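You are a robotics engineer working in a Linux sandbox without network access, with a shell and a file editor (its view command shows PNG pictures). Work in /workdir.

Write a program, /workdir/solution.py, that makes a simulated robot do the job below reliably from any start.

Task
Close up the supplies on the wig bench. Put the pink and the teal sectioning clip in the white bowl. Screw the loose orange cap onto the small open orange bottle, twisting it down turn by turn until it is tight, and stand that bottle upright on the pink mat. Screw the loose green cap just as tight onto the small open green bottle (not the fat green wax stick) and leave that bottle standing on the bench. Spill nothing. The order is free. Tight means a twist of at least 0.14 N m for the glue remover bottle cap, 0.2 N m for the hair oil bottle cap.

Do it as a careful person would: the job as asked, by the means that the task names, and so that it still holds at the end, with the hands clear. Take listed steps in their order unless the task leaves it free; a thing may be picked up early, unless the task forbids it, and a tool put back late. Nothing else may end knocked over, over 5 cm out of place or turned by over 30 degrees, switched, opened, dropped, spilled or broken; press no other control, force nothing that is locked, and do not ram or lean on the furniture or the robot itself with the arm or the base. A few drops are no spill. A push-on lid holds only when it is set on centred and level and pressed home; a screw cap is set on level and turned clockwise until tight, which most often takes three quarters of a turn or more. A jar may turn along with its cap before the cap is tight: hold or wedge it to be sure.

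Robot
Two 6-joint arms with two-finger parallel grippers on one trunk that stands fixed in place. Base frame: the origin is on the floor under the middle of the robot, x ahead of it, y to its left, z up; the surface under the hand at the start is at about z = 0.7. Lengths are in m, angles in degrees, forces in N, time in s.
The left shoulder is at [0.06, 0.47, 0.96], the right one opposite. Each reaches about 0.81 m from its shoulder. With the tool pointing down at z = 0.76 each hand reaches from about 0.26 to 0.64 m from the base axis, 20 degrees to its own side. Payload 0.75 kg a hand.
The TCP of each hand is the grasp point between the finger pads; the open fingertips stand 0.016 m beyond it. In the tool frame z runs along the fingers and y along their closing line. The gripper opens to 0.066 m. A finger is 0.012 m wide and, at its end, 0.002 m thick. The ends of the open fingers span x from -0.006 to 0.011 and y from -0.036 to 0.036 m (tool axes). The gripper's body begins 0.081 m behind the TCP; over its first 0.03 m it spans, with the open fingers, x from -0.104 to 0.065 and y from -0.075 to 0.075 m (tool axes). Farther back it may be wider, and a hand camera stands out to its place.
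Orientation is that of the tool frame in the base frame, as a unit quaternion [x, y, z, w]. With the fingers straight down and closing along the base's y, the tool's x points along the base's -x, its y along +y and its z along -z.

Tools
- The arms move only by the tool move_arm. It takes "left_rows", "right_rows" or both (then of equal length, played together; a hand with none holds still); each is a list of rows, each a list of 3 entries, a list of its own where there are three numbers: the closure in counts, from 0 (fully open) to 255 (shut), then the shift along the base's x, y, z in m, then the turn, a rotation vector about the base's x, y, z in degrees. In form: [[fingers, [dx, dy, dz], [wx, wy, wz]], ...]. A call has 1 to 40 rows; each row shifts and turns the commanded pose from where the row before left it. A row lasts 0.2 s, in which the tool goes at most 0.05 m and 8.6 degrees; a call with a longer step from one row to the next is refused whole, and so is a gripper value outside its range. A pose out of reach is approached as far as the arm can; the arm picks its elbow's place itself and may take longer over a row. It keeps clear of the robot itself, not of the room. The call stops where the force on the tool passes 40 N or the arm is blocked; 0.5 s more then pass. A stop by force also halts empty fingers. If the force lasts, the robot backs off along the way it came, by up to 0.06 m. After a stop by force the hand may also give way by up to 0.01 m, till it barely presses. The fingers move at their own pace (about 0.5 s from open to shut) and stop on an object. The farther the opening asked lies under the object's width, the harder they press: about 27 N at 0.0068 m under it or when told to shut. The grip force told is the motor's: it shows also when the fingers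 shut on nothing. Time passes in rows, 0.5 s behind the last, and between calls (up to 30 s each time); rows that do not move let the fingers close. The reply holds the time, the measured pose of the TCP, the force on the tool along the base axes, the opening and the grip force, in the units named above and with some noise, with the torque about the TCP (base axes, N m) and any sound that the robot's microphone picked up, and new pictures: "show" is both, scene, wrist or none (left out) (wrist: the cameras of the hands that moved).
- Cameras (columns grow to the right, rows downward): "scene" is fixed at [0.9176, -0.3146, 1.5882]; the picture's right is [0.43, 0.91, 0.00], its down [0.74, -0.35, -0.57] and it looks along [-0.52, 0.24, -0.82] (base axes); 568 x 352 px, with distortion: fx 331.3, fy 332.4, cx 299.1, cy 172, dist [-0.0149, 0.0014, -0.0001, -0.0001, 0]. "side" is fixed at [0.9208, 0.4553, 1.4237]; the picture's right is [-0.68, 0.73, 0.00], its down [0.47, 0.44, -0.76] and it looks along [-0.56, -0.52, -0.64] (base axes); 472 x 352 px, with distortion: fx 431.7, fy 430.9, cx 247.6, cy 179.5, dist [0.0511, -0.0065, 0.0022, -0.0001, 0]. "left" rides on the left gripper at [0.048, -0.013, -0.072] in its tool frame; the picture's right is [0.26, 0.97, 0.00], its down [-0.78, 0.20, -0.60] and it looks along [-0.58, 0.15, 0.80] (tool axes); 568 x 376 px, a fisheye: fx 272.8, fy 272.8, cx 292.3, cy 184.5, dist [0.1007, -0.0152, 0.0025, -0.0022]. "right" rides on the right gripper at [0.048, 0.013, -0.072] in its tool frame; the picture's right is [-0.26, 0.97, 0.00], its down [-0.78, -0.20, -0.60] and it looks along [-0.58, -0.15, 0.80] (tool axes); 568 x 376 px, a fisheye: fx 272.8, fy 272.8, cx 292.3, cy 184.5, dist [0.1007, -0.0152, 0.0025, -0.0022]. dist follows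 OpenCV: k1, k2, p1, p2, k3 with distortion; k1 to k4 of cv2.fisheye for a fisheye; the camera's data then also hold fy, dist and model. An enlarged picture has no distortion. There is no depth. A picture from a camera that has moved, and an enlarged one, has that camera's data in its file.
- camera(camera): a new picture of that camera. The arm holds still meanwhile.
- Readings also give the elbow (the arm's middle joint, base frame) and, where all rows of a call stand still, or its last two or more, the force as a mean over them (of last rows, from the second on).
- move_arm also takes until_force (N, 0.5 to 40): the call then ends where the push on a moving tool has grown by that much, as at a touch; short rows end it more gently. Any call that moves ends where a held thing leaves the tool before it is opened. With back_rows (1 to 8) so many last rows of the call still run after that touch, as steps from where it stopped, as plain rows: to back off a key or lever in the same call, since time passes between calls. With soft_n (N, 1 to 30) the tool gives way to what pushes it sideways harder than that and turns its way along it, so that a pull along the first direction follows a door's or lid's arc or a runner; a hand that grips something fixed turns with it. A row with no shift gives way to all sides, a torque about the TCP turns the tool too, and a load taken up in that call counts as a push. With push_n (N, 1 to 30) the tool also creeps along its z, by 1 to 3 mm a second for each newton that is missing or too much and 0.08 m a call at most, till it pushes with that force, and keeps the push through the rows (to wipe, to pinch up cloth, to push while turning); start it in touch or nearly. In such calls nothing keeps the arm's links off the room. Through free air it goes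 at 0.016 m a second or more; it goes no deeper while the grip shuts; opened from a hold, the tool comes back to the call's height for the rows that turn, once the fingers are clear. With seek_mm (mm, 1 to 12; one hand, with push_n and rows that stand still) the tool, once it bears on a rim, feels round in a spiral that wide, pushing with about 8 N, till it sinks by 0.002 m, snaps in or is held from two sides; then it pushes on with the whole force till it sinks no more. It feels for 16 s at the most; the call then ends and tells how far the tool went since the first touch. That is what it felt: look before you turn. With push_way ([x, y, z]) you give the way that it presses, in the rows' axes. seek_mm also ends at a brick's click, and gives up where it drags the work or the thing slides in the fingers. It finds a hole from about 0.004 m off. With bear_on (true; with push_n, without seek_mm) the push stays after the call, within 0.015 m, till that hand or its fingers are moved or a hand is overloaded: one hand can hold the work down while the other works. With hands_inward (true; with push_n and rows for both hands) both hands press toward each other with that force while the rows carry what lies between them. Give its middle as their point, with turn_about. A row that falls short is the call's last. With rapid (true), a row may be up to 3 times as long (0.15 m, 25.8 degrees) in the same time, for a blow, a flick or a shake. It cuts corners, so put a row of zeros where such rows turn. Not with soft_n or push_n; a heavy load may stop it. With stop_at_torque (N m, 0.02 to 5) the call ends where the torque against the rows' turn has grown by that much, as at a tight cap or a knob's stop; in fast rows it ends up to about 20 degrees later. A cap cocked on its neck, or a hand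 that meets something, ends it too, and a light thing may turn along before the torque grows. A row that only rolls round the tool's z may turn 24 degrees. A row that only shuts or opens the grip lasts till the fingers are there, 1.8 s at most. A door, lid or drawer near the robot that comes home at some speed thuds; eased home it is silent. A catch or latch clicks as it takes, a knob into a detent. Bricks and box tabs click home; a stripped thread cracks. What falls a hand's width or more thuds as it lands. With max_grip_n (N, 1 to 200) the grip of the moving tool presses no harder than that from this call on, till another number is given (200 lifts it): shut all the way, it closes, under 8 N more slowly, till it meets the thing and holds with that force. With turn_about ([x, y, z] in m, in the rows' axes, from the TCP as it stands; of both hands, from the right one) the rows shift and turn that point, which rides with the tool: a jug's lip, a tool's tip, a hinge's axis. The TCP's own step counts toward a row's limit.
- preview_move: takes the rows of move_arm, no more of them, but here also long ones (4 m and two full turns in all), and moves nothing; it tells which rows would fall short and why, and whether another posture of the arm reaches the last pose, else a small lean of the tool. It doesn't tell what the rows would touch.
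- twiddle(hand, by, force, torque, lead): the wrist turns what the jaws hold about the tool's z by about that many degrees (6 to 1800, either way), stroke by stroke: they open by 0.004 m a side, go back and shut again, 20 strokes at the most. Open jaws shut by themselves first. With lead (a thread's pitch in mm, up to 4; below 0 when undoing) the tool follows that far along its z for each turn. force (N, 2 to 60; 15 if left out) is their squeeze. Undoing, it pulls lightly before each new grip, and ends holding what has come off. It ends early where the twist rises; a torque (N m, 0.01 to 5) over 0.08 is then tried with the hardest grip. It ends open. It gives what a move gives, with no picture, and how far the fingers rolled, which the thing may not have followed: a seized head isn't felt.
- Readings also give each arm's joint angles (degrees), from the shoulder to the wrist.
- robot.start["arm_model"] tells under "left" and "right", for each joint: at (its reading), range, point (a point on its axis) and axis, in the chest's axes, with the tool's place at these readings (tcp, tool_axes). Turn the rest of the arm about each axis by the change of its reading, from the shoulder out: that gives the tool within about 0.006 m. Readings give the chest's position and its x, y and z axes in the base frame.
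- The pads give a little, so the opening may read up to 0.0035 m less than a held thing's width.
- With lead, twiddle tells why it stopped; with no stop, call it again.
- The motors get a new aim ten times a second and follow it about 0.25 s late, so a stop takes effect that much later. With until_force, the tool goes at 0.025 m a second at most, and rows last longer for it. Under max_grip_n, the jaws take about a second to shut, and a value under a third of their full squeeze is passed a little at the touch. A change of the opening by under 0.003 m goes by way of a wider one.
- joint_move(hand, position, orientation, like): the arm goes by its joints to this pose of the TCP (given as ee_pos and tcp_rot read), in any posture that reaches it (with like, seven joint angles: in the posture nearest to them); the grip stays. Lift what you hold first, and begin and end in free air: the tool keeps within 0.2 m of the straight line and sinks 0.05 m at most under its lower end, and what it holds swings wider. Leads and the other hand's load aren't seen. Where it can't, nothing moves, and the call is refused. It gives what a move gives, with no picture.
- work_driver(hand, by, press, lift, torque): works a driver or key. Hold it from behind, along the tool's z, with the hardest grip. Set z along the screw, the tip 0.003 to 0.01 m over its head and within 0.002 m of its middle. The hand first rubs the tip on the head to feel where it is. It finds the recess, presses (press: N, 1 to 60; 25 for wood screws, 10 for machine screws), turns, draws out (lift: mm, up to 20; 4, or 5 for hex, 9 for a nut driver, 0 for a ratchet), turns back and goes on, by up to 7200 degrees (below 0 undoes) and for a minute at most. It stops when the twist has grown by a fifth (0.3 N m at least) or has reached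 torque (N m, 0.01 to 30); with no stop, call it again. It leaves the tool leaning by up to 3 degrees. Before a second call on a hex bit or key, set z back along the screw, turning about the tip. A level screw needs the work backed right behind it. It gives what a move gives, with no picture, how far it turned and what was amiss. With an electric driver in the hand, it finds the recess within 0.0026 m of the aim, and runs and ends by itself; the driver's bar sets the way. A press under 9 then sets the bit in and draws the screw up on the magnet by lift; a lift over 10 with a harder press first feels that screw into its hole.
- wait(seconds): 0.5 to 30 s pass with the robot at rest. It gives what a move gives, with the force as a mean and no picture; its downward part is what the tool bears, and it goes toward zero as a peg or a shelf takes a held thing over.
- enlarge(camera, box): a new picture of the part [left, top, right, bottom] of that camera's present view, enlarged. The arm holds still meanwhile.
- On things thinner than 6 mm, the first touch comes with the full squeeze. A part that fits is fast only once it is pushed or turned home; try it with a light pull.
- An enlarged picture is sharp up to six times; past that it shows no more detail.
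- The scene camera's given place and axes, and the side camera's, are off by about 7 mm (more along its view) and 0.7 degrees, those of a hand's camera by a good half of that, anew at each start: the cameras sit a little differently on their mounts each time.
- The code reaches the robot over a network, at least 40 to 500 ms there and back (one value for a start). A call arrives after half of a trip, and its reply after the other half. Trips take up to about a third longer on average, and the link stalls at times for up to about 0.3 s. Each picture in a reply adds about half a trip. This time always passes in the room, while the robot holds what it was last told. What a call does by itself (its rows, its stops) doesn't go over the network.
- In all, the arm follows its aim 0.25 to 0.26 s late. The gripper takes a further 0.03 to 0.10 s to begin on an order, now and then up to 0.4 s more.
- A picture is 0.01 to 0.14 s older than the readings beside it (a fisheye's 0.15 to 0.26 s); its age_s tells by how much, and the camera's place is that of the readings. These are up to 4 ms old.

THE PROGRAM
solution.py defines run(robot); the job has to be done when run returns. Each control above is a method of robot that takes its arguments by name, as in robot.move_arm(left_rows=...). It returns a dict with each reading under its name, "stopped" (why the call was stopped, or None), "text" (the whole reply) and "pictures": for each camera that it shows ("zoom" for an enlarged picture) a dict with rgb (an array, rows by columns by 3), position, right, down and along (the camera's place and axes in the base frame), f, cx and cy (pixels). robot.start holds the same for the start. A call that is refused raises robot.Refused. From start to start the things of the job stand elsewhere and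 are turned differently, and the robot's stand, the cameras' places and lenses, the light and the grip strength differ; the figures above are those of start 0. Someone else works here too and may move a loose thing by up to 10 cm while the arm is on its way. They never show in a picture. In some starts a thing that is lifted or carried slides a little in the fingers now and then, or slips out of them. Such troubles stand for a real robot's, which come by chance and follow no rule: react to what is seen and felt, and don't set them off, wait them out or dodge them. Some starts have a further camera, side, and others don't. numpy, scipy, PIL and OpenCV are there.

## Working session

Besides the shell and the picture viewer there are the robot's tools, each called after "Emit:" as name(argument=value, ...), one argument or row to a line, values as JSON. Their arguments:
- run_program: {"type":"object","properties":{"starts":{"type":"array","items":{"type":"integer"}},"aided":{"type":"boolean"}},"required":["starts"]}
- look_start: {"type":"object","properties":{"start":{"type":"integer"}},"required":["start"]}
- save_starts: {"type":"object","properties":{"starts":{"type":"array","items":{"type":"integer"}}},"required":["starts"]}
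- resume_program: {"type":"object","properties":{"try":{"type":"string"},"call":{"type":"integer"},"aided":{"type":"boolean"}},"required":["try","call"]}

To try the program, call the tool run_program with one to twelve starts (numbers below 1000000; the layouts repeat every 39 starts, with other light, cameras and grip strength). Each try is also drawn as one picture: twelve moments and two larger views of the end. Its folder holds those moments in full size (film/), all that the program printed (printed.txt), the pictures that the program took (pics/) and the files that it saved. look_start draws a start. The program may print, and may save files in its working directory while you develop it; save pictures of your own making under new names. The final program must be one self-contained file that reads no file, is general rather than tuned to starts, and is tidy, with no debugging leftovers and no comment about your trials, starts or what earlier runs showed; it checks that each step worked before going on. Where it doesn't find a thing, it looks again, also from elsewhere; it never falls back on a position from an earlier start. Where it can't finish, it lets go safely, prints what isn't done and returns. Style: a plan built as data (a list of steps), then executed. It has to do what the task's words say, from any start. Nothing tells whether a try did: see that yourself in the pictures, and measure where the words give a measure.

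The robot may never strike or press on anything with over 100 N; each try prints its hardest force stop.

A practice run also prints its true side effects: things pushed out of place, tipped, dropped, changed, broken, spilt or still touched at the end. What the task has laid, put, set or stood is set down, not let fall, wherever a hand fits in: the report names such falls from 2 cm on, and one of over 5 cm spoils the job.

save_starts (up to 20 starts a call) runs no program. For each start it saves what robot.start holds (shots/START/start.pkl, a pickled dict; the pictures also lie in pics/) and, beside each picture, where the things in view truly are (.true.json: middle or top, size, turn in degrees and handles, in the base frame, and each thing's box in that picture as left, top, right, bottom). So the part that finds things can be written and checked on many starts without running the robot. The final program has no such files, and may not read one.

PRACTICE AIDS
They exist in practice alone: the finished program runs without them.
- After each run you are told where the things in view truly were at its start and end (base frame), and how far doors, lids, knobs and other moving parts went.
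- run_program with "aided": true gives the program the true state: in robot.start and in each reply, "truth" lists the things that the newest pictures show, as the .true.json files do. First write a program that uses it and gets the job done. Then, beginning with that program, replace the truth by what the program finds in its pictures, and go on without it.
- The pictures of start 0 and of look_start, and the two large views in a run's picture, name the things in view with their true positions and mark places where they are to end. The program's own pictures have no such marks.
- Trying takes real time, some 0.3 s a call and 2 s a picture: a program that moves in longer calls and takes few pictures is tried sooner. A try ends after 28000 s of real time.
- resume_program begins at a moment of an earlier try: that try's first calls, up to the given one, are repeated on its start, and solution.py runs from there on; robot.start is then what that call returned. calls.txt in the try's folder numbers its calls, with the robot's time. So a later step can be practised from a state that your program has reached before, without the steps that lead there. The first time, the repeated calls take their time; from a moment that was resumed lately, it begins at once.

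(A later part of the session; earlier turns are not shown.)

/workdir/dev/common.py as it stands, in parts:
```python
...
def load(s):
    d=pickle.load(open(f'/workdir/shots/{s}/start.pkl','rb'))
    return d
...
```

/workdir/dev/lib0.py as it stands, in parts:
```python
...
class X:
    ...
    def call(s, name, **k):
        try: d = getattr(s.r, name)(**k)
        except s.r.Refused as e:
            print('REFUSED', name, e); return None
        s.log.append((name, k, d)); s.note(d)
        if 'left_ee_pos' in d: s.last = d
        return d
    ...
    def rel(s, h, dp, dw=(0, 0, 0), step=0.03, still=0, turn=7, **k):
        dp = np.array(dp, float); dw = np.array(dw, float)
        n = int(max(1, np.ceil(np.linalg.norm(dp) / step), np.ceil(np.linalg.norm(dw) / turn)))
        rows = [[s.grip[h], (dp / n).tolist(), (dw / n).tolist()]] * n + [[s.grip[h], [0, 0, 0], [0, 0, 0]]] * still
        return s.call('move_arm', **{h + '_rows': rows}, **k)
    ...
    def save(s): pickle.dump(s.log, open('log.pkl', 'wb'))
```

Emit:
run_program(
  starts=[0],
  aided=true,
)

```text
start 0: the program ran to its end; ended at 57 s after 59 calls; force stops 0; side effects: none; picture: runs/003_start0/film.png
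truly, at the start (base frame, m): sectioning clip middle [0.275, 0.185, 0.705], turned 26.0 degrees; tint bowl middle [0.267, -0.042, 0.729], turned -1.0 degrees; sectioning clip middle [0.384, -0.232, 0.705], turned 88.0 degrees; glue remover bottle middle [0.525, 0.075, 0.746], turned 12.0 degrees; heat mat top [0.63, -0.17, 0.703], turned 82.0 degrees; hair oil bottle middle [0.445, 0.014, 0.746], turned 90.0 degrees; pink clip jaw middle [0.275, 0.185, 0.712], turned to -0.0 degrees (shut 0.0, open 28.0); teal clip jaw middle [0.384, -0.233, 0.712], turned to -0.0 degrees (shut 0.0, open 28.0); black clip jaw middle [0.518, 0.31, 0.712], turned to -0.0 degrees (shut 0.0, open 28.0); sectioning clip middle [0.519, 0.31, 0.705], turned -1.0 degrees; wax stick cap middle [0.66, 0.28, 0.806], turned -78.0 degrees; hot comb cord middle [0.47, -0.325, 0.717]; glue remover bottle cap middle [0.59, 0.13, 0.708], turned -90.0 degrees; green hair wax stick middle [0.66, 0.28, 0.758], turned -78.0 degrees; hair oil bottle cap middle [0.58, 0.05, 0.708], turned -90.0 degrees; hot comb dial middle [0.501, -0.375, 0.732], turned to 0.0 degrees (shut 0.0, open 240.0)
truly, at the end (base frame, m): sectioning clip middle [0.275, 0.185, 0.705], turned 26.0 degrees; tint bowl middle [0.267, -0.042, 0.729], turned -1.0 degrees; sectioning clip middle [0.384, -0.232, 0.705], turned 88.0 degrees; glue remover bottle middle [0.525, 0.075, 0.746], turned 12.0 degrees; heat mat top [0.63, -0.17, 0.703], turned 82.0 degrees; hair oil bottle middle [0.445, 0.014, 0.746], turned 90.0 degrees; glue remover bottle cap middle [0.59, 0.13, 0.708], turned -90.0 degrees; hair oil bottle cap middle [0.58, 0.05, 0.708], turned -90.0 degrees; wax stick cap middle [0.66, 0.28, 0.806], turned -78.0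 degrees; green hair wax stick middle [0.66, 0.28, 0.758], turned -78.0 degrees; black clip jaw middle [0.518, 0.31, 0.712], turned to -0.0 degrees (shut 0.0, open 28.0); teal clip jaw middle [0.384, -0.233, 0.712], turned to -0.0 degrees (shut 0.0, open 28.0); sectioning clip middle [0.519, 0.31, 0.705], turned -1.0 degrees; green wax stick twist base middle [0.66, 0.28, 0.706], turned to -0.0 degrees (shut 0.0, open 540.0); pink clip jaw middle [0.275, 0.185, 0.712], turned to -0.0 degrees (shut 0.0, open 28.0); silicone heat mat middle [0.63, -0.17, 0.701], turned 82.0 degrees
truly, parts that move: pink clip jaw turns from 0 (shut) to 28 (open) degrees: -0 at the start, -0 to -0 on the way, -0 at the end; teal clip jaw turns from 0 (shut) to 28 (open) degrees: -0 at the start, -0 to -0 on the way, -0 at the end; black clip jaw turns from 0 (shut) to 28 (open) degrees: -0 at the start, -0 to -0 on the way, -0 at the end; hot comb dial turns from 0 (shut) to 240 (open) degrees: 0 at the start, 0 to 0 on the way, 0 at the end; green wax stick twist base turns from 0 (shut) to 540 (open) degrees: -0 at the start, -0 to -0 on the way, -0 at the end; spray trigger turns from 0 (shut) to 22 (open) degrees: -0 at the start, -0 to -0 on the way, -0 at the end
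e': 'tint bowl', 'centre': [0.267, -0.042, 0.729], 'size': [0.132, 0.129, 0.057], 'yaw': -1.0, 'tilt': 0, 'foot_top_z': [0.7, 0.757]}, {'name': 'sectioning clip', 'centre': [0.384, -0.232, 0.705], 'size': [0.11, 0.015, 0.01], 'yaw': 88.0, 'tilt': 0, 'foot_top_z': [0.7, 0.71]}, {'name': 'glue remover bottle', 'centre': [0.525, 0.075, 0.746], 'size': [0.034, 0.034, 0.093], 'yaw': 12.0, 'tilt': 0, 'foot_top_z': [0.7, 0.793]}, {'name': 'heat mat', 'top': [0.63, -0.17, 0.703], 'size': [0.31, 0.116], 'yaw': 82.0}, {'name': 'hair oil bottle', 'centre': [0.445, 0.014, 0.746], 'size': [0.034, 0.034, 0.093], 'yaw': 90.0, 'tilt': 0, 'foot_top_z': [0.7, 0.793]}, {'name': 'glue remover bottle cap', 'centre': [0.59, 0.13, 0.708], 'size': [0.024, 0.024, 0.016], 'yaw': -90.0, 'tilt': 0, 'foot_top_z': [0.7, 0.716]}, {'name': 'hair oil bottle cap', 'centre': [0.58, 0.05, 0.708], 'size': [0.024, 0.024, 0.016], 'yaw': -90.0, 'tilt': 0, 'foot_top_z': [0.7, 0.716]}, {'name': 'wax stick cap', 'centre': [0.66, 0.28, 0.806], 'size': [0.049, 0.049, 0.034], 'yaw': -78.0, 'tilt': 0, 'foot_top_z': [0.789, 0.823]}, {'name': 'green hair wax stick', 'centre': [0.66, 0.28, 0.758], 'size': [0.046, 0.046, 0.093], 'yaw': -78.0, 'tilt': 0, 'foot_top_z': [0.712, 0.805]}, {'name': 'black clip jaw', 'centre': [0.518, 0.31, 0.712], 'handles': [[0.468, 0.31, 0.721]], 'moves': 'turns', 'axis': [-0.02, -1.0, 0.0], 'pivot': [0.494, 0.31, 0.71], 'now': -0.0, 'shut_open': [0.0, 28.0]}, {'name': 'sectioning clip', 'centre': [0.519, 0.31, 0.705], 'size': [0.11, 0.015, 0.01], 'yaw': -1.0, 'tilt': 0, 'foot_top_z': [0.7, 0.71]}, {'name': 'green wax stick twist base', 'centre': [0.66, 0.28, 0.706], 'handles': [[0.66, 0.28, 0.705]], 'moves': 'turns', 'axis': [0.0, 0.0, 1.0], 'pivot': [0.66, 0.28, 0.705], 'now': -0.0, 'shut_open':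 [0.0, 540.0]}, {'name': 'pink clip jaw', 'centre': [0.275, 0.185, 0.712], 'handles': [[0.23, 0.162, 0.721]], 'moves': 'turns', 'axis': [0.44, -0.9, 0.0], 'pivot': [0.253, 0.174, 0.71], 'now': -0.0, 'shut_open': [0.0, 28.0]}, {'name': 'silicone heat mat', 'centre': [0.63, -0.17, 0.701], 'size': [0.32, 0.12, 0.003], 'yaw': 82.0, 'tilt': 0, 'foot_top_z': [0.7, 0.703]}, {'name': 'hairbrush', 'centre': [0.809, 0.22, 0.72], 'size': [0.199, 0.068, 0.04], 'yaw': 100.0, 'tilt': 3, 'foot_top_z': [0.698, 0.742], 'handles': [[0.82, 0.161, 0.709]]}], 'pictures': {}}
57 go right [ 0.42 -0.05  0.87] err mm [-12.4  -5.7  25.1] deg [-3.3  7.5 -4.8] F [2.1, 3.8, 4.5] M [-0.2, 0.21, -0.02] t 56.4 None
```

```bash
cd /workdir; ls runs/003_start0 runs/003_start0/*/; cut -c1-420 runs/003_start0/printed.txt | grep -v "^left_\|^right_\|^chest" | sed 's/ w 0.06.*q / q /'
```

```text
runs/003_start0:
calls.txt
film
film.png
log.pkl
pics
printed.txt
solution.py

runs/003_start0/film/:
00_0s.png
01_5s.png
02_11s.png
03_17s.png
04_22s.png
05_28s.png
06_33s.png
07_39s.png
08_46s.png
09_48s.png
10_56s.png
11_57s.png

runs/003_start0/pics/:
000_left.json
000_left.png
000_right.json
000_right.png
000_scene.json
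000_scene.png
000_side.json
000_side.png
054_left.json
054_left.png
056_left.json
056_left.png
057_left.json
057_left.png
057_scene.json
057_scene.png
058_zoom.json
058_zoom.png
059_zoom.json
059_zoom.png
060_zoom.json
060_zoom.png
061_left.json
061_left.png
062_left.json
062_left.png
065_right.json
065_right.png
065_scene.json
065_scene.png
066_zoom.json
066_zoom.png
067_zoom.json
067_zoom.png
['sectioning clip', 'tint bowl', 'glue remover bottle', 'heat mat', 'hair oil bottle', 'pink clip jaw', 'teal clip jaw', 'black clip jaw', 'wax stick cap', 'hot comb cord', 'glue remover bottle cap', 'green hair wax stick', 'hair oil bottle cap', 'hot comb dial']
clock: 1.2
['stopped', 'text', 'clock', 'left_ee_pos', 'left_tcp_rot', 'left_ft_force', 'left_mean force', 'left_moment', 'left_width', 'left_gripper_force', 'left_joint angles', 'left_elbow', 'right_ee_pos', 'right_tcp_rot', 'right_ft_force', 'right_mean force', 'right_moment', 'right_width', 'right_gripper_force', 'right_joint angles', 'right_elbow', 'chest position', 'chest axes', 'truth', 'pictures']
1  left [0.3656 0.2028 1.0338] [ 0.3  0.6 -0.1] F [-1.0, 0.2, -2.5] M [-0.05, -0.24, 0.04] q [41.1, 9.5, 0.0, 82.9, 0.2, 88.3, 40.9] t 1.2 None
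2 zero left [0.3656 0.2029 1.0339] [ 0.3  0.6 -0.1] F [-1.4, 0.4, -0.7] M [-0.08, -0.25, 0.01] q [41.1, 9.5, 0.0, 82.9, 0.2, 88.3, 40.9] t 2.1 None
3 zero left [0.3656 0.2029 1.0339] [ 0.3  0.6 -0.1] F [-0.6, -0.5, -1.0] M [-0.09, -0.22, 0.02] q [41.1, 9.5, 0.0, 82.9, 0.2, 88.3, 40.9] t 3.0 None
4 +50 0 -50 left [0.411  0.2048 0.9852] [ 0.3  0.8 -0.1] F [-12.9, 8.9, -3.3] M [0.36, 0.24, 0.02] q [37.0, 17.3, 0.0, 81.1, 0.2, 82.5, 36.8] t 4.3 None
clock: 4.3
left joints allow a turn about the tool's z of: [210.0, -130.0]
5 zero left [0.4118 0.2047 0.9849] [ 0.3  0.7 -0.1] F [-13.2, 8.6, -2.2] M [0.32, 0.25, 0.04] q [37.0, 17.4, 0.0, 81.0, 0.2, 82.4, 36.8] t 5.3 None
6 zero left [0.412  0.2046 0.985 ] [ 0.3  0.7 -0.1] F [-10.8, 8.3, -2.9] M [0.32, 0.31, 0.02] q [36.9, 17.4, 0.0, 80.9, 0.2, 82.4, 36.8] t 6.2 None
7 [1, 0, 0] left [0.4132 0.2041 0.985 ] [ 0.2  0.6 -0.1] F [-13.7, 9.3, -4.8] M [0.15, -0.03, -0.01] q [36.9, 17.6, 0.0, 80.7, 0.2, 82.4, 36.7] t 7.1 None
8 [1, 0, 0] left [0.4139 0.2041 0.985 ] [ 0.2  0.6 -0.1] F [-13.5, 9.1, -4.1] M [0.12, 0.0, 0.02] q [36.8, 17.7, 0.0, 80.6, 0.2, 82.4, 36.6] t 8.0 None
9 [1, 0, 0] left [0.416  0.2038 0.9844] [ 0.2  0.6 -0.1] F [-14.4, 9.5, -4.6] M [0.02, -0.15, -0.01] q [36.7, 18.0, 0.0, 80.2, 0.2, 82.4, 36.5] t 8.9 None
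10 [1, 0, 0] left [0.4173 0.2044 0.9844] [ 0.1  0.5 -0.1] F [-14.4, 9.8, -4.2] M [-0.03, -0.22, 0.02] q [36.5, 18.1, 0.0, 80.0, 0.2, 82.4, 36.3] t 9.9 None
11 [1, 0, 0] left [0.4187 0.2039 0.9853] [ 0.1  0.3 -0.1] F [-14.8, 9.9, -6.1] M [-0.18, -0.44, 0.01] q [36.5, 18.3, 0.0, 79.6, 0.2, 82.5, 36.3] t 10.9 None
12 [1, 0, 0] left [0.4192 0.2038 0.9852] [ 0.1  0.3 -0.1] F [-15.3, 10.9, -5.7] M [-0.17, -0.42, 0.02] q [36.5, 18.4, 0.0, 79.4, 0.2, 82.6, 36.3] t 12.0 None
13 [-1, 0, 0] left [0.4196 0.2038 0.9853] [ 0.1  0.3 -0.1] F [-9.4, 6.5, -2.2] M [-0.06, -0.28, 0.03] q [36.4, 18.5, 0.0, 79.3, 0.2, 82.6, 36.2] t 12.9 None
14 [-1, 0, 0] left [0.4197 0.2037 0.9853] [ 0.1  0.3 -0.1] F [0.6, -1.9, 3.0] M [0.06, -0.03, -0.05] q [36.4, 18.5, 0.0, 79.3, 0.2, 82.6, 36.2] t 13.9 None
15 [-1, 0, 0] left [0.4196 0.2038 0.9851] [ 0.1  0.3 -0.1] F [2.2, -1.5, 2.9] M [0.1, -0.06, -0.01] q [36.4, 18.5, 0.0, 79.3, 0.2, 82.6, 36.2] t 14.8 None
16 [-1, 0, 0] left [0.4191 0.2041 0.984 ] [ 0.2  0.6 -0.1] F [7.1, -5.1, 5.4] M [0.27, 0.23, -0.01] q [36.4, 18.5, 0.0, 79.5, 0.2, 82.6, 36.2] t 15.7 None
17 [-1, 0, 0] left [0.4186 0.2039 0.9837] [ 0.2  0.7 -0.2] F [8.3, -5.9, 5.0] M [0.16, 0.01, -0.03] q [36.5, 18.5, 0.0, 79.6, 0.2, 82.6, 36.2] t 16.7 None
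18 [-1, 0, 0] left [0.4177 0.2038 0.9827] [ 0.3  0.8 -0.2] F [9.5, -7.1, 3.7] M [0.19, 0.19, -0.03] q [36.5, 18.5, 0.0, 79.7, 0.2, 82.6, 36.3] t 17.6 None
19 [-1, 0, 0] left [0.416  0.2044 0.9801] [ 0.5  1.1 -0.2] F [11.4, -6.6, 4.6] M [0.31, 0.34, -0.08] q [36.6, 18.5, 0.0, 80.3, 0.2, 82.4, 36.4] t 18.5 None
20 [-1, 0, 0] left [0.4152 0.2041 0.9797] [ 0.6  1.1 -0.2] F [11.7, -7.8, 4.4] M [0.15, 0.17, -0.07] q [36.7, 18.5, 0.0, 80.4, 0.2, 82.4, 36.4] t 19.4 None
21 [0, 1, 0] left [0.4143 0.2047 0.9783] [ 0.7  1.4 -0.2] F [12.7, -8.8, 3.8] M [0.29, 0.31, -0.01] q [36.7, 18.5, 0.0, 80.7, 0.3, 82.4, 36.4] t 20.4 None
22 [0, 1, 0] left [0.4139 0.2049 0.9775] [ 0.7  1.4 -0.2] F [12.7, -9.1, 3.7] M [0.31, 0.29, 0.01] q [36.7, 18.5, 0.0, 80.8, 0.3, 82.3, 36.4] t 21.3 None
23 [0, 1, 0] left [0.4139 0.2054 0.9772] [ 0.8  1.4 -0.1] F [13.2, -9.6, 4.1] M [0.29, 0.23, 0.03] q [36.7, 18.5, 0.0, 80.9, 0.3, 82.3, 36.4] t 22.2 None
24 [0, 1, 0] left [0.414  0.2059 0.9767] [ 0.8  1.5 -0.1] F [13.0, -11.0, 4.8] M [0.28, 0.28, 0.04] q [36.6, 18.4, 0.0, 81.0, 0.3, 82.2, 36.4] t 23.2 None
25 [0, 1, 0] left [0.4139 0.2068 0.9764] [ 0.8  1.5 -0.1] F [14.2, -11.2, 2.6] M [0.26, 0.26, 0.0] q [36.5, 18.4, 0.0, 81.1, 0.3, 82.2, 36.3] t 24.1 None
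26 [0, 1, 0] left [0.4142 0.2077 0.9756] [ 0.9  1.6 -0.1] F [14.5, -11.1, 3.3] M [0.22, 0.23, 0.0] q [36.4, 18.4, 0.0, 81.3, 0.3, 82.1, 36.2] t 25.0 None
27 [0, -1, 0] left [0.4142 0.2079 0.9756] [ 0.9  1.6 -0.1] F [13.4, -10.8, 2.2] M [0.22, 0.2, -0.03] q [36.4, 18.4, 0.0, 81.3, 0.3, 82.1, 36.2] t 26.0 None
28 [0, -1, 0] left [0.4141 0.2079 0.9757] [ 0.9  1.6 -0.1] F [6.9, -3.6, -1.9] M [0.11, 0.03, -0.06] q [36.4, 18.3, 0.0, 81.4, 0.3, 82.1, 36.2] t 26.9 None
29 [0, -1, 0] left [0.4141 0.2078 0.9759] [ 0.8  1.5 -0.1] F [5.0, -2.4, -2.1] M [0.09, 0.01, -0.07] q [36.4, 18.3, 0.0, 81.4, 0.3, 82.1, 36.2] t 27.8 None
30 [0, -1, 0] left [0.4133 0.2069 0.9762] [ 0.8  1.5 -0.2] F [-0.8, 1.5, -3.5] M [0.09, 0.04, -0.08] q [36.5, 18.3, 0.0, 81.3, 0.3, 82.1, 36.3] t 28.8 None
31 [0, -1, 0] left [0.413  0.2063 0.9764] [ 0.8  1.5 -0.2] F [-2.0, 3.0, -4.2] M [0.03, -0.06, -0.04] q [36.7, 18.3, 0.0, 81.3, 0.3, 82.1, 36.4] t 29.7 None
32 [0, -1, 0] left [0.4131 0.2061 0.9767] [ 0.8  1.5 -0.2] F [-0.3, 1.4, -4.7] M [0.03, -0.02, -0.04] q [36.7, 18.3, 0.0, 81.3, 0.3, 82.1, 36.4] t 30.6 None
33 [0, -1, 0] left [0.4127 0.2051 0.977 ] [ 0.7  1.4 -0.2] F [-7.0, 5.6, -5.0] M [0.02, -0.07, -0.06] q [36.8, 18.3, 0.0, 81.2, 0.3, 82.1, 36.5] t 31.5 None
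34 [0, -1, 0] left [0.413  0.204  0.9782] [ 0.6  1.1 -0.2] F [-8.2, 6.3, -7.1] M [-0.18, -0.26, -0.05] q [36.9, 18.3, 0.0, 81.0, 0.3, 82.1, 36.6] t 32.5 None
35 [0, 0, 2] left [0.4139 0.2032 0.9811] [ 0.5  1.1 -0.2] F [-8.4, 7.3, -7.1] M [-0.22, -0.36, -0.06] q [36.9, 18.3, 0.0, 80.5, 0.3, 82.5, 36.6] t 33.4 None
36 [0, 0, 2] left [0.4135 0.2031 0.9824] [ 0.5  1.1 -0.2] F [-8.2, 6.7, -7.2] M [-0.19, -0.33, -0.03] q [36.9, 18.3, 0.0, 80.2, 0.3, 82.8, 36.7] t 34.3 None
37 [0, 0, 2] left [0.4135 0.203  0.9845] [ 0.6  1.1 -0.2] F [-7.7, 6.6, -7.7] M [-0.24, -0.36, -0.04] q [36.9, 18.3, 0.0, 79.8, 0.3, 83.3, 36.7] t 35.3 None
38 [0, 0, 2] left [0.4137 0.2028 0.9865] [ 0.6  1.1 -0.2] F [-7.2, 5.9, -6.6] M [-0.25, -0.36, -0.02] q [37.0, 18.3, 0.0, 79.4, 0.3, 83.6, 36.7] t 36.2 None
39 [0, 0, 2] left [0.4132 0.2026 0.9873] [ 0.6  1.3 -0.2] F [-5.4, 6.4, -7.1] M [-0.23, -0.35, -0.05] q [37.0, 18.3, 0.0, 79.3, 0.3, 83.9, 36.7] t 37.1 None
40 [0, 0, 2] left [0.413  0.2025 0.9881] [ 0.7  1.4 -0.2] F [-6.4, 4.9, -6.9] M [-0.22, -0.39, -0.04] q [37.0, 18.2, 0.0, 79.1, 0.3, 84.2, 36.8] t 38.1 None
41 [0, 0, -2] left [0.4133 0.2022 0.9893] [ 0.6  1.3 -0.2] F [7.9, -6.0, 2.8] M [0.29, 0.31, -0.06] q [37.1, 18.2, 0.0, 78.9, 0.3, 84.3, 36.8] t 39.0 None
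42 [0, 0, -2] left [0.4141 0.2015 0.9893] [ 0.3  1.  -0.2] F [10.1, -7.8, 5.3] M [0.28, 0.3, 0.01] q [37.1, 18.2, 0.0, 78.9, 0.3, 84.0, 36.8] t 39.9 None
43 [0, 0, -2] left [0.414  0.2014 0.9885] [ 0.3  1.  -0.2] F [10.2, -5.6, 5.7] M [0.24, 0.32, -0.03] q [37.1, 18.2, 0.0, 79.1, 0.3, 83.8, 36.8] t 40.9 None
44 [0, 0, -2] left [0.4138 0.2017 0.9858] [ 0.3  1.  -0.2] F [10.0, -7.4, 4.7] M [0.26, 0.29, -0.02] q [37.1, 18.2, 0.0, 79.6, 0.3, 83.3, 36.8] t 41.8 None
45 [0, 0, -2] left [0.4134 0.2018 0.9846] [ 0.3  1.  -0.2] F [9.1, -6.9, 4.6] M [0.25, 0.34, -0.05] q [37.1, 18.2, 0.0, 79.9, 0.3, 83.0, 36.8] t 42.7 None
46 [0, 0, -2] left [0.4133 0.2018 0.9825] [ 0.3  0.9 -0.2] F [9.0, -5.7, 5.6] M [0.32, 0.29, -0.05] q [37.1, 18.2, 0.0, 80.3, 0.3, 82.5, 36.8] t 43.6 None
47 go left [0.52 0.1  0.95] err mm [-11.4  10.8   3.1] deg [-0.1 -0.3 -0.2] F [-10.1, 10.1, -0.9] M [-0.32, -0.25, -0.07] t 45.6 None
48 go left [0.525 0.075 0.86 ] err mm [-11.7  25.3  53.9] deg [0.2 0.1 0.3] F [-3.7, 3.8, 3.1] M [0.34, 0.22, 0.01] t 46.8 None
49 go left [0.525 0.075 0.83 ] err mm [-7.  12.  38.4] deg [-0.1 -0.3  0.1] F [-1.9, 1.6, 4.0] M [0.3, 0.28, -0.02] t 48.1 None
2.55 times; it has an f, cx and cy of its own {'position': array([0.4702, 0.074 , 0.9386]), 'right': array([-0.2581,  0.9661, -0.0015]), 'down': array([0.7731, 0.2076, 0.5993]), 'along': array([ 0.5793,  0.1535, -0.8005]), 'f': 696.6, 'cx': 260.3, 'cy': 469.6, 'age_s': 0.197, 'rgb': (568, 568, 3)}
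5.96 times; it has an f, cx and cy of its own {'position': array([ 0.9176, -0.3146,  1.5882]), 'right': array([0.4251, 0.9051, 0.    ]), 'down': array([ 0.7416, -0.3483, -0.5734]), 'along': array([-0.519 ,  0.2437, -0.8193]), 'f': 1973.5, 'cx': -94.4, 'cy': 71.3, 'age_s': 0.077, 'rgb': (351, 568, 3)}
53 go left [0.59 0.13 0.85] err mm [-69.  -41.3  14.1] deg [-0.4 -0.2 32.3] F [-5.1, 3.0, 1.7] M [-0.18, -0.37, 0.05] t 50.4 None
54 go left [0.59 0.13 0.78] err mm [-56.7 -30.8  68.5] deg [-0.5 -0.2 25.8] F [-2.3, 1.8, 4.7] M [0.33, 0.22, 0.06] t 51.6 None
55 go left [0.59 0.13 0.95] err mm [ -56.1  -30.1 -102.5] deg [-0.7 -0.2 25.4] F [-1.1, 0.8, 1.4] M [0.08, -0.05, 0.03] t 52.6 None
{'stopped': None, 'text': 'right hand would fall short: row 1 (row 1: joint 6 at its end (1 is at the shoulder); short by 0.032 m and 9.0 degrees; another posture of the arm reaches the last pose)', 'right hand would fall short': 'row 1 (row 1: joint 6 at its end (1 is at the shoulder); short by 0.032 m and 9.0 degrees; another posture of the arm reaches the last pose)', 'truth': [{'name': 'sectioning clip', 'centre'
57 go right [ 0.42 -0.05  0.87] err mm [-12.4  -5.7  25.1] deg [-3.3  7.5 -4.8] F [2.1, 3.8, 4.5] M [-0.2, 0.21, -0.02] t 56.4 None
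```

```bash
cd /workdir; python3 - <<'E'
import pickle
L=pickle.load(open('runs/003_start0/log.pkl','rb'))
for i in (47,48,49,53,54,55,57):
    n,k,d=L[i]; print(i,n,{a:(b if 'rows' not in a else (len(b),b[0])) for a,b in k.items()}); print('\n'.join(l[:300] for l in d['text'].split('\n') if not l.startswith(('right_' if i<57 else 'left_','chest','truth'))))
E
tail -15 runs/003_start0/calls.txt | cut -c1-250
```

```text
47 move_arm {'left_rows': (6, [0, [0.017783333333333335, -0.016966666666666668, -0.005416666666666681], [-0.05729430898934576, -0.15278482397158868, 0.03819620599289717]]), 'show': 'wrist'}
clock: 45.6
left_ee_pos: [0.5086, 0.1108, 0.9531]
left_tcp_rot: [0.002, 1.0, -0.001, 0.003]
left_ft_force: [-10.1, 10.1, -0.9]
left_moment: [-0.32, -0.25, -0.07]
left_width: 0.0659
left_gripper_force: 0.0
left_joint angles: [38.7, 58.0, 0.0, 15.6, -0.1, 106.2, 38.4]
left_elbow: [0.283, 0.2911, 1.0679]
left hand out of reach, approached as far as the arm can: row 6 (row 6: the arm is stretched; short by 0.016 m and 0.0 degrees)
left joints allow a turn about the tool's z of: [210.0, -130.0]
48 move_arm {'left_rows': (4, [0, [0.0040999999999999925, -0.00895, -0.02327499999999999], [0.028647756067511944, 0.08594326820253585, 0.05729551213502389]]), 'show': 'wrist'}
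clock: 46.8
left_ee_pos: [0.5133, 0.1003, 0.9139]
left_tcp_rot: [-0.003, 1.0, 0.002, -0.001]
left_ft_force: [-3.7, 3.8, 3.1]
left_moment: [0.34, 0.22, 0.01]
left_width: 0.0659
left_gripper_force: 0.1
left_joint angles: [39.2, 63.3, 0.0, 12.8, 0.0, 104.2, 39.4]
left_elbow: [0.2879, 0.2838, 1.0419]
left hand out of reach, approached as far as the arm can: row 2 (row 2: the arm is stretched; short by 0.007 m and 0.0 degrees)
left joints allow a turn about the tool's z of: [210.0, -130.0]
49 move_arm {'left_rows': (3, [0, [0.0039000000000000146, -0.008433333333333334, -0.027966666666666695], [-0.07639401618003185, -0.03819700809001592, -0.1145910242700478]]), 'show': 'both'}
clock: 48.1
left_ee_pos: [0.518, 0.087, 0.8684]
left_tcp_rot: [-0.001, 1.0, -0.001, 0.003]
left_ft_force: [-1.9, 1.6, 4.0]
left_moment: [0.3, 0.28, -0.02]
left_width: 0.0659
left_gripper_force: 0.0
left_joint angles: [39.9, 67.7, 0.0, 12.8, 0.0, 99.2, 40.0]
left_elbow: [0.29, 0.277, 1.0189]
left hand out of reach, approached as far as the arm can: row 2 (row 2: joint 2 at its end (1 is at the shoulder); short by 0.01 m and 0.0 degrees)
left joints allow a turn about the tool's z of: [210.0, -130.0]
53 move_arm {'left_rows': (6, [0, [0.011999999999999992, 0.007166666666666668, -0.003066666666666662], [0.03600452473288276, 0.04967448051884935, -5.852412164608836]]), 'show': 'wrist'}
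clock: 50.4
left_ee_pos: [0.521, 0.0887, 0.8641]
left_tcp_rot: [0.024, 1.0, -0.003, 0.003]
left_ft_force: [-5.1, 3.0, 1.7]
left_moment: [-0.18, -0.37, 0.05]
left_width: 0.0659
left_gripper_force: 0.2
left_joint angles: [39.6, 68.0, 0.0, 13.0, 0.1, 98.6, 36.8]
left_elbow: [0.2921, 0.2789, 1.017]
left hand out of reach, approached as far as the arm can: row 1 (row 1: joint 2 at its end (1 is at the shoulder); short by 0.008 m and 3.0 degrees)
left joints allow a turn about the tool's z of: [210.0, -130.0]
54 move_arm {'left_rows': (5, [0, [0.01379999999999999, 0.00826, -0.01681999999999999], [0.08737124582577928, 0.045482591742557504, -6.450026996930285]]), 'show': 'wrist'}
clock: 51.6
left_ee_pos: [0.5333, 0.0992, 0.8485]
left_tcp_rot: [0.08, 0.997, -0.004, 0.003]
left_ft_force: [-2.3, 1.8, 4.7]
left_moment: [0.33, 0.22, 0.06]
left_width: 0.0659
left_gripper_force: 0.0
left_joint angles: [38.0, 69.6, 0.0, 12.9, 0.2, 97.0, 28.8]
left_elbow: [0.2981, 0.2839, 1.0088]
left hand out of reach, approached as far as the arm can: row 2 (row 2: joint 2 at its end (1 is at the shoulder); short by 0.024 m and 6.0 degrees)
left joints allow a turn about the tool's z of: [200.0, -140.0]
55 move_arm {'left_rows': (5, [0, [0.011339999999999994, 0.006160000000000001, 0.020299999999999985], [0.10900267385962852, 0.03832154240985763, -5.164906422807585]])}
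clock: 52.6
left_ee_pos: [0.5339, 0.0999, 0.8475]
left_tcp_rot: [0.084, 0.996, -0.005, 0.003]
left_ft_force: [-1.1, 0.8, 1.4]
left_moment: [0.08, -0.05, 0.03]
left_width: 0.0659
left_gripper_force: 0.1
left_joint angles: [37.9, 69.5, 0.0, 13.2, 0.3, 96.7, 28.3]
left_elbow: [0.298, 0.2851, 1.009]
left hand out of reach, approached as far as the arm can: row 1 (row 1: joint 2 at its end (1 is at the shoulder); short by 0.021 m and 5.0 degrees)
left joints allow a turn about the tool's z of: [200.0, -140.0]
57 move_arm {'right_rows': (13, [0, [0.006430769230769231, 0.0046076923076923074, -0.012153846153846156], [2.3974563994480254, -5.047615656380925, 3.362148074548219]]), 'show': 'both'}
clock: 56.4
right_ee_pos: [0.4076, -0.0557, 0.8951]
right_tcp_rot: [-0.313, 0.795, 0.221, 0.47]
right_ft_force: [2.1, 3.8, 4.5]
right_moment: [-0.2, 0.21, -0.02]
right_width: 0.0659
right_gripper_force: 0.1
right_joint angles: [51.6, 22.3, 0.0, 117.1, -168.3, 22.1, 175.0]
right_elbow: [0.165, -0.338, 1.215]
right hand out of reach, approached as far as the arm can: row 12 (row 12: joint 6 at its end (1 is at the shoulder); short by 0.008 m and 4.0 degrees)
right joints allow a turn about the tool's z of: [0.0, -350.0]
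45 42.7 s move_arm
46 43.6 s move_arm
47 45.6 s move_arm
48 46.8 s move_arm
49 48.1 s move_arm
50 48.6 s enlarge
51 48.9 s enlarge
52 49.2 s enlarge
53 50.4 s move_arm
54 51.6 s move_arm
55 52.6 s move_arm
56 52.9 s preview_move
57 56.4 s move_arm
58 56.9 s enlarge
59 57.2 s enlarge
```

View /workdir/runs/003_start0/film.png

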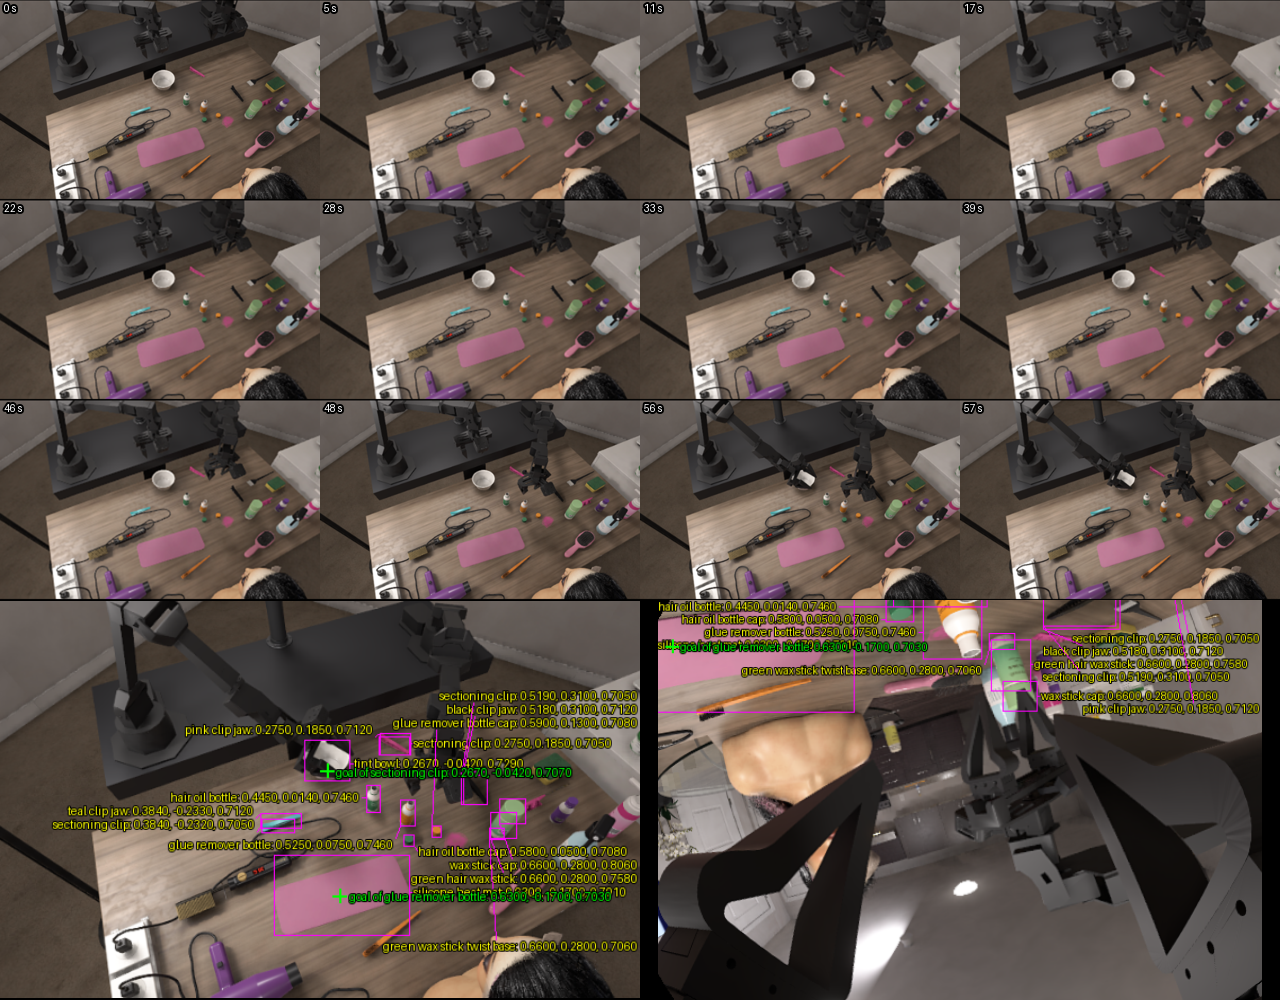

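```bash
cd /workdir; cat > dev/kin0.py <<'E'
SIDE = {'left': 1, 'right': -1}
UPPER, FORE, HAND, CRANK = 0.3059, 0.3, 0.1997, np.radians(11.26)
def shoulder(h): return np.array([0.06, 0.47 * SIDE[h], 0.96])
def Rx(a): return Rot.from_rotvec([a, 0, 0]).as_matrix()
def Ry(a): return Rot.from_rotvec([0, a, 0]).as_matrix()
def Rz(a): return Rot.from_rotvec([0, 0, a]).as_matrix()
def fk(h, q):
    a = np.radians(q); s = -SIDE[h]
    R1 = Rz(s * a[0]); R2 = R1 @ Ry(a[1] + CRANK); R3 = R1 @ Ry(a[1] + a[2])
    R = R3 @ Rz(s * a[3]) @ Ry(a[4]) @ Rz(s * a[5])
    return shoulder(h) + UPPER * R2[:, 2] + FORE * R3[:, 2] + HAND * R[:, 2], R
def ik(h, p, R):
    s = -SIDE[h]; w = p - HAND * R[:, 2] - shoulder(h)
    az = np.arctan2(w[1], w[0]); d = np.linalg.norm(w)
    if d > UPPER + FORE: return None
    down = np.arctan2(np.hypot(w[0], w[1]), w[2])
    up = down - np.arccos((UPPER**2 + d**2 - FORE**2) / (2 * UPPER * d))
    fo = down + np.arccos((FORE**2 + d**2 - UPPER**2) / (2 * FORE * d))
    W = (Rz(az) @ Ry(fo)).T @ R
    sg = 1 if W[0, 2] >= 0 else -1
    r = np.arctan2(sg * W[1, 2], sg * W[0, 2]); b = sg * np.arccos(np.clip(W[2, 2], -1, 1))
    V = (Rz(r) @ Ry(b)).T @ W
    return np.degrees([s * az, up - CRANK, fo - up + CRANK, s * r, b, s * np.arctan2(V[1, 0], V[0, 0])])
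def tool(yaw, lean=0): return Rz(np.radians(yaw)) @ Ry(np.radians(180 - lean))
def azim(h, p): d = np.array(p[:2]) - shoulder(h)[:2]; return np.degrees(np.arctan2(d[1], d[0]))
def joints(d, h): return np.delete(np.array(d[h + '_joint angles']), 2)
E
cat dev/lib0.py dev/kin0.py > dev/k.py; python3 - <<'E'
import sys; sys.path.insert(0,'/workdir/dev')
from k import *
L=pickle.load(open('runs/003_start0/log.pkl','rb'))
for i,h in ((0,'left'),(0,'right'),(47,'left'),(55,'left'),(57,'right')):
    d=L[i][2]; q=joints(d,h); p,R=fk(h,q); Rm=Rot.from_quat(d[h+'_tcp_rot']).as_matrix()
    print((p-d[h+'_ee_pos'])*1e3, Rot.from_matrix(R@Rm.T).as_rotvec(degrees=True), ik(h,np.array(d[h+'_ee_pos']),Rm)-q)
h='left'; p=np.array(L[0][2]['left_ee_pos']); R=Rot.from_quat(L[0][2]['left_tcp_rot']).as_matrix()
def jac(h,q):
    p,R=fk(h,q); J=[]
    for j in range(6):
        p2,R2=fk(h,q+np.eye(6)[j]*1e-3); J.append(np.r_[p2-p,Rot.from_matrix(R2@R.T).as_rotvec()]/np.radians(1e-3))
    return np.array(J).T
for i in range(2,47,2):
    n,k,d=L[i]
    p=np.array(L[0][2]['left_ee_pos'])+sum(np.sum([r[1] for r in L[j][1]['left_rows']],0) for j in range(2,i+1))
    qm=ik(h,np.array(d[h+'_ee_pos']),Rot.from_quat(d[h+'_tcp_rot']).as_matrix())
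    print(i,(ik(h,p,R)-qm).round(2), (jac(h,qm).T@np.r_[d['left_ft_force'],d['left_moment']]).round(2))
print('max reach')
for z in (0.718,0.745,0.79,0.83,0.88,0.95):
    o=[]
    for lean in (0,10,20,30,40,50,60,70,80,90):
        best=0
        for r in np.arange(0.4,0.82,0.005):
            q=ik('left',shoulder('left')*[1,1,0]+[r,0,z],tool(0,lean))
            if q is not None and q[1]<68 and q[2]>20: best=r
        o.append(round(best,3))
    print(z,np.array(o))
E
```

```text
[-0.0898  0.1241 -0.0085] [ 0.0399  0.1357 -0.0816] [ 0.0334 -0.059   0.0777 -0.058  -0.1473  0.1172]
[ 0.1306 -0.5209  0.2735] [-0.1218 -0.0496  0.0986] [ 0.0026  0.0217  0.0186  0.1149 -0.1067  0.1029]
[0.0196 0.2168 0.2316] [ 0.0654  0.1274 -0.0427] [ 0.0282 -0.8616  1.7601 -0.0295 -1.0387  0.0647]
[ 0.1671 -0.2673  0.0515] [-0.0036  0.0042  0.0049] [-0.0086 -1.0776  2.1779 -0.0059 -1.1014 -0.0199]
[ 0.1379 -0.0924 -0.5809] [-0.2353  0.067   0.0451] [   0.0242   -0.0329    0.0879  179.9123  -44.4701 -179.7826]
2 [ 0.04 -0.06  0.1  -0.07 -0.13  0.04] [ 0.24 -0.05  0.25  0.02  0.02  0.01]
4 [-0.07  0.8  -0.94 -0.21 -0.14 -0.04] [ 0.28  1.47  5.19 -0.01  3.53  0.02]
6 [-0.04  0.68 -0.79 -0.14 -0.07 -0.02] [-0.08  1.38  4.61 -0.1   3.15  0.02]
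8 [-0.09  0.75 -0.9  -0.16  0.12 -0.07] [0.35 1.48 5.23 0.07 3.31 0.02]
10 [ 0.06  0.66 -0.88 -0.19  0.36  0.09] [0.3  1.25 5.26 0.03 3.27 0.02]
12 [-0.04  0.69 -0.78 -0.12  0.31 -0.02] [ 0.14  1.64  5.77 -0.05  3.31  0.02]
14 [ 0.14  0.28 -0.13 -0.12  0.08  0.16] [ 0.57 -1.29 -1.26  0.16 -0.31 -0.05]
16 [ 0.31 -0.11  0.2  -0.16 -0.12  0.33] [-0.05 -1.86 -3.36 -0.1  -1.39 -0.01]
18 [ 0.34 -0.45  0.47 -0.2  -0.29  0.49] [ 0.04 -1.11 -3.7  -0.03 -2.09 -0.03]
20 [ 0.35 -0.71  0.27 -0.22 -0.25  0.49] [-0.27 -1.45 -4.51 -0.17 -2.56 -0.07]
22 [ 0.14 -0.89  0.11 -0.27 -0.16  0.3 ] [-0.16 -0.94 -4.54 -0.13 -2.68  0.01]
24 [ 0.04 -1.16  0.36 -0.25 -0.3   0.08] [ 0.42 -1.44 -5.23  0.17 -2.97  0.04]
26 [ 0.02 -1.36  0.44 -0.22 -0.34  0.05] [ 0.13 -0.85 -5.21  0.03 -3.31  0.  ]
28 [ 0.24 -1.09  0.05 -0.22 -0.22  0.27] [-0.47  1.05 -1.28 -0.32 -1.46 -0.06]
30 [ 0.29 -0.72 -0.41 -0.24  0.02  0.45] [-0.24  1.6   1.48 -0.21  0.37 -0.08]
32 [ 0.4  -0.52 -0.6  -0.24  0.02  0.55] [-0.38  2.06  1.63 -0.23  0.19 -0.04]
34 [ 0.37 -0.18 -0.82 -0.23  0.31  0.52] [ 0.01  2.63  4.32 -0.05  1.72 -0.05]
36 [ 0.36 -0.3  -0.59 -0.32  0.28  0.52] [-0.15  2.57  4.31 -0.15  1.7  -0.03]
38 [ 0.3  -0.4  -0.42 -0.23  0.14  0.45] [-0.14  2.24  3.73 -0.1   1.39 -0.02]
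40 [ 0.24 -0.55 -0.66 -0.27  0.28  0.39] [ 0.02  2.39  3.49 -0.08  1.13 -0.04]
42 [ 0.25 -0.39  0.1  -0.34 -0.17  0.41] [ 0.04 -1.57 -4.18 -0.   -2.12  0.01]
44 [ 0.25 -0.31  0.07 -0.34 -0.22  0.41] [-0.04 -1.38 -3.98 -0.05 -2.08 -0.02]
46 [ 0.19 -0.14 -0.05 -0.28 -0.18  0.35] [-0.35 -1.82 -3.81 -0.25 -1.68 -0.05]
max reach
0.718 [0.58  0.615 0.645 0.67  0.69  0.7   0.695 0.675 0.635 0.52 ]
0.745 [0.59  0.625 0.655 0.68  0.7   0.715 0.715 0.705 0.68  0.625]
0.79 [0.595 0.63  0.665 0.695 0.715 0.735 0.745 0.74  0.725 0.695]
0.83 [0.6   0.635 0.665 0.7   0.725 0.745 0.76  0.76  0.755 0.73 ]
0.88 [0.59  0.625 0.66  0.695 0.725 0.75  0.77  0.78  0.775 0.765]
0.95 [0.57  0.605 0.645 0.68  0.715 0.745 0.77  0.785 0.795 0.79 ]
```

```bash
cd /workdir; sed -i 's/0.3059, 0.3, 0.1997, np.radians(11.26)/0.30585, 0.3, 0.19974, np.radians(11.227)/' dev/kin0.py; cat >> dev/kin0.py <<'E'
def rv(R): return Rot.from_matrix(R).as_rotvec(degrees=True)
def ex(w): return Rot.from_rotvec(w, degrees=True).as_matrix()
class A:
    def __init__(s, x, h): s.x = x; s.h = h; s.sync()
    def meas(s): d = s.x.last; return np.array(d[s.h + '_ee_pos']), Rot.from_quat(d[s.h + '_tcp_rot']).as_matrix()
    def sync(s): s.p, s.R = s.meas()
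    def rep(s, tag, d):
        p, R = s.meas(); L = s.x.last; h = s.h
        qc, qm = ik(h, s.p, s.R), ik(h, p, R)
        extra = [l[:260] for l in (d['text'].split('\n') if d else []) if not l.startswith(('left_', 'right_', 'chest', 'truth', 'clock')) and 'allow a turn' not in l]
        print(len(s.x.log) - 1, tag, h[0], p, 'e', ((p - s.p) * 1e3).round(1), 'lag', None if qc is None or qm is None else (qc - qm).round(2), 'q', joints(L, h), 'F', L[h + '_ft_force'], 'M', L[h + '_moment'], 'w', L[h + '_width'], L[h + '_gripper_force'], 't', L['clock'], *extra)
    def go(s, p=None, R=None, tag='go', **k):
        p = s.p if p is None else np.array(p, float); R = s.R if R is None else R
        d = s.x.rel(s.h, p - s.p, rv(R @ s.R.T), **k); s.p, s.R = p, R; s.rep(tag, d); return d
    def by(s, dp, **k): return s.go(s.p + dp, **k)
    def jm(s, p, R):
        q = ik(s.h, np.array(p, float), R)
        d = s.x.call('joint_move', hand=s.h, position=list(map(float, p)), orientation=Rot.from_matrix(R).as_quat().tolist(), like=np.insert(q, 2, 0).tolist())
        if d: s.p, s.R = np.array(p, float), R
        s.rep('jm', d); return d
    def pic(s): return s.x.call('camera', camera=s.h)
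    def grip(s, c, **k): s.x.grip[s.h] = c; return s.go(tag='grip%d' % c, **k)
    def radial(s, p, lean=0, dyaw=0, roll=0): return tool(azim(s.h, p) + dyaw, lean) @ Rz(np.radians(roll))
E
cat dev/lib0.py dev/kin0.py > dev/k.py; cat > dev/runner.py <<'E'
def run(robot):
    x = X(robot)
    try: body(x, A(x, 'left'), A(x, 'right'))
    finally: x.save()
E
cat dev/k.py dev/runner.py > solution.py; cat >> solution.py <<'E'
def body(x, l, r):
    def park(a):
        p = [0.25, 0.72 * SIDE[a.h], 1.1]; a.jm(p, a.radial(p))
    park(l); park(r)
    x.call('camera', camera='scene')
    for b in ([80, 100, 290, 230], [270, 90, 480, 220], [80, 210, 290, 340], [270, 200, 480, 330]):
        x.call('enlarge', camera='scene', box=b)
    for a in (l, r):
        s = SIDE[a.h]
        p = [0.42, 0.3 * s, 0.98]; a.jm(p, a.radial(p)); a.pic()
        for p, lean, dyaw, roll in (([0.42, 0.1, 0.98], 0, 0, 0), ([0.30, 0.1, 0.98], 0, 0, 0), ([0.32, 0.15, 0.88], 0, 0, 0), ([0.42, 0.1, 0.88], 0, 0, 0),
                ([0.42, 0.1, 0.88], 0, 0, 60), ([0.42, 0.1, 0.88], 0, 0, 120), ([0.42, 0.1, 0.88], 0, 0, 0), ([0.42, 0.1, 0.88], 0, 0, -60), ([0.42, 0.1, 0.88], 0, 0, -120), ([0.42, 0.1, 0.88], 0, 0, 0),
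                ([0.40, 0.12, 0.9], -15, 0, 0), ([0.42, 0.1, 0.88], 0, 0, 0), ([0.47, 0.05, 0.87], 15, 0, 0), ([0.42, 0.1, 0.88], 0, 0, 0), ([0.42, 0.1, 0.88], 15, 90, 90), ([0.42, 0.1, 0.88], 15, -90, -90), ([0.5, 0.18, 0.86], 0, 0, 0), ([0.42, 0.1, 0.82], 0, 0, 0)):
            p = np.array(p) * [1, s, 1]
            a.go(p, a.radial(p, lean, dyaw, roll), show='wrist', still=2)
        if a is l:
            b = np.array(x.T['glue remover bottle']['centre']); b[2] = 0.86
            a.go(b, a.radial(b, 12)); b[2] = 0.835; a.go(b, show='wrist', still=2)
            x.call('enlarge', camera='left', box=[220, 30, 380, 190])
            a.by([0, 0, 0.04])
        p = np.array([0.42, 0.1 * s, 0.9]); a.go(p, a.radial(p))
        for c in (60, 120, 180, 255): a.grip(c, show='wrist', still=2)
        x.call('enlarge', camera=a.h, box=[220, 80, 380, 240])
        a.grip(0)
        p = np.array([0.45, 0.0, 0.95]); a.jm(p, a.radial(p, 70))
        x.call('camera', camera='scene'); x.call('camera', camera='side')
        park(a)
E
```

```text
(no output)
```

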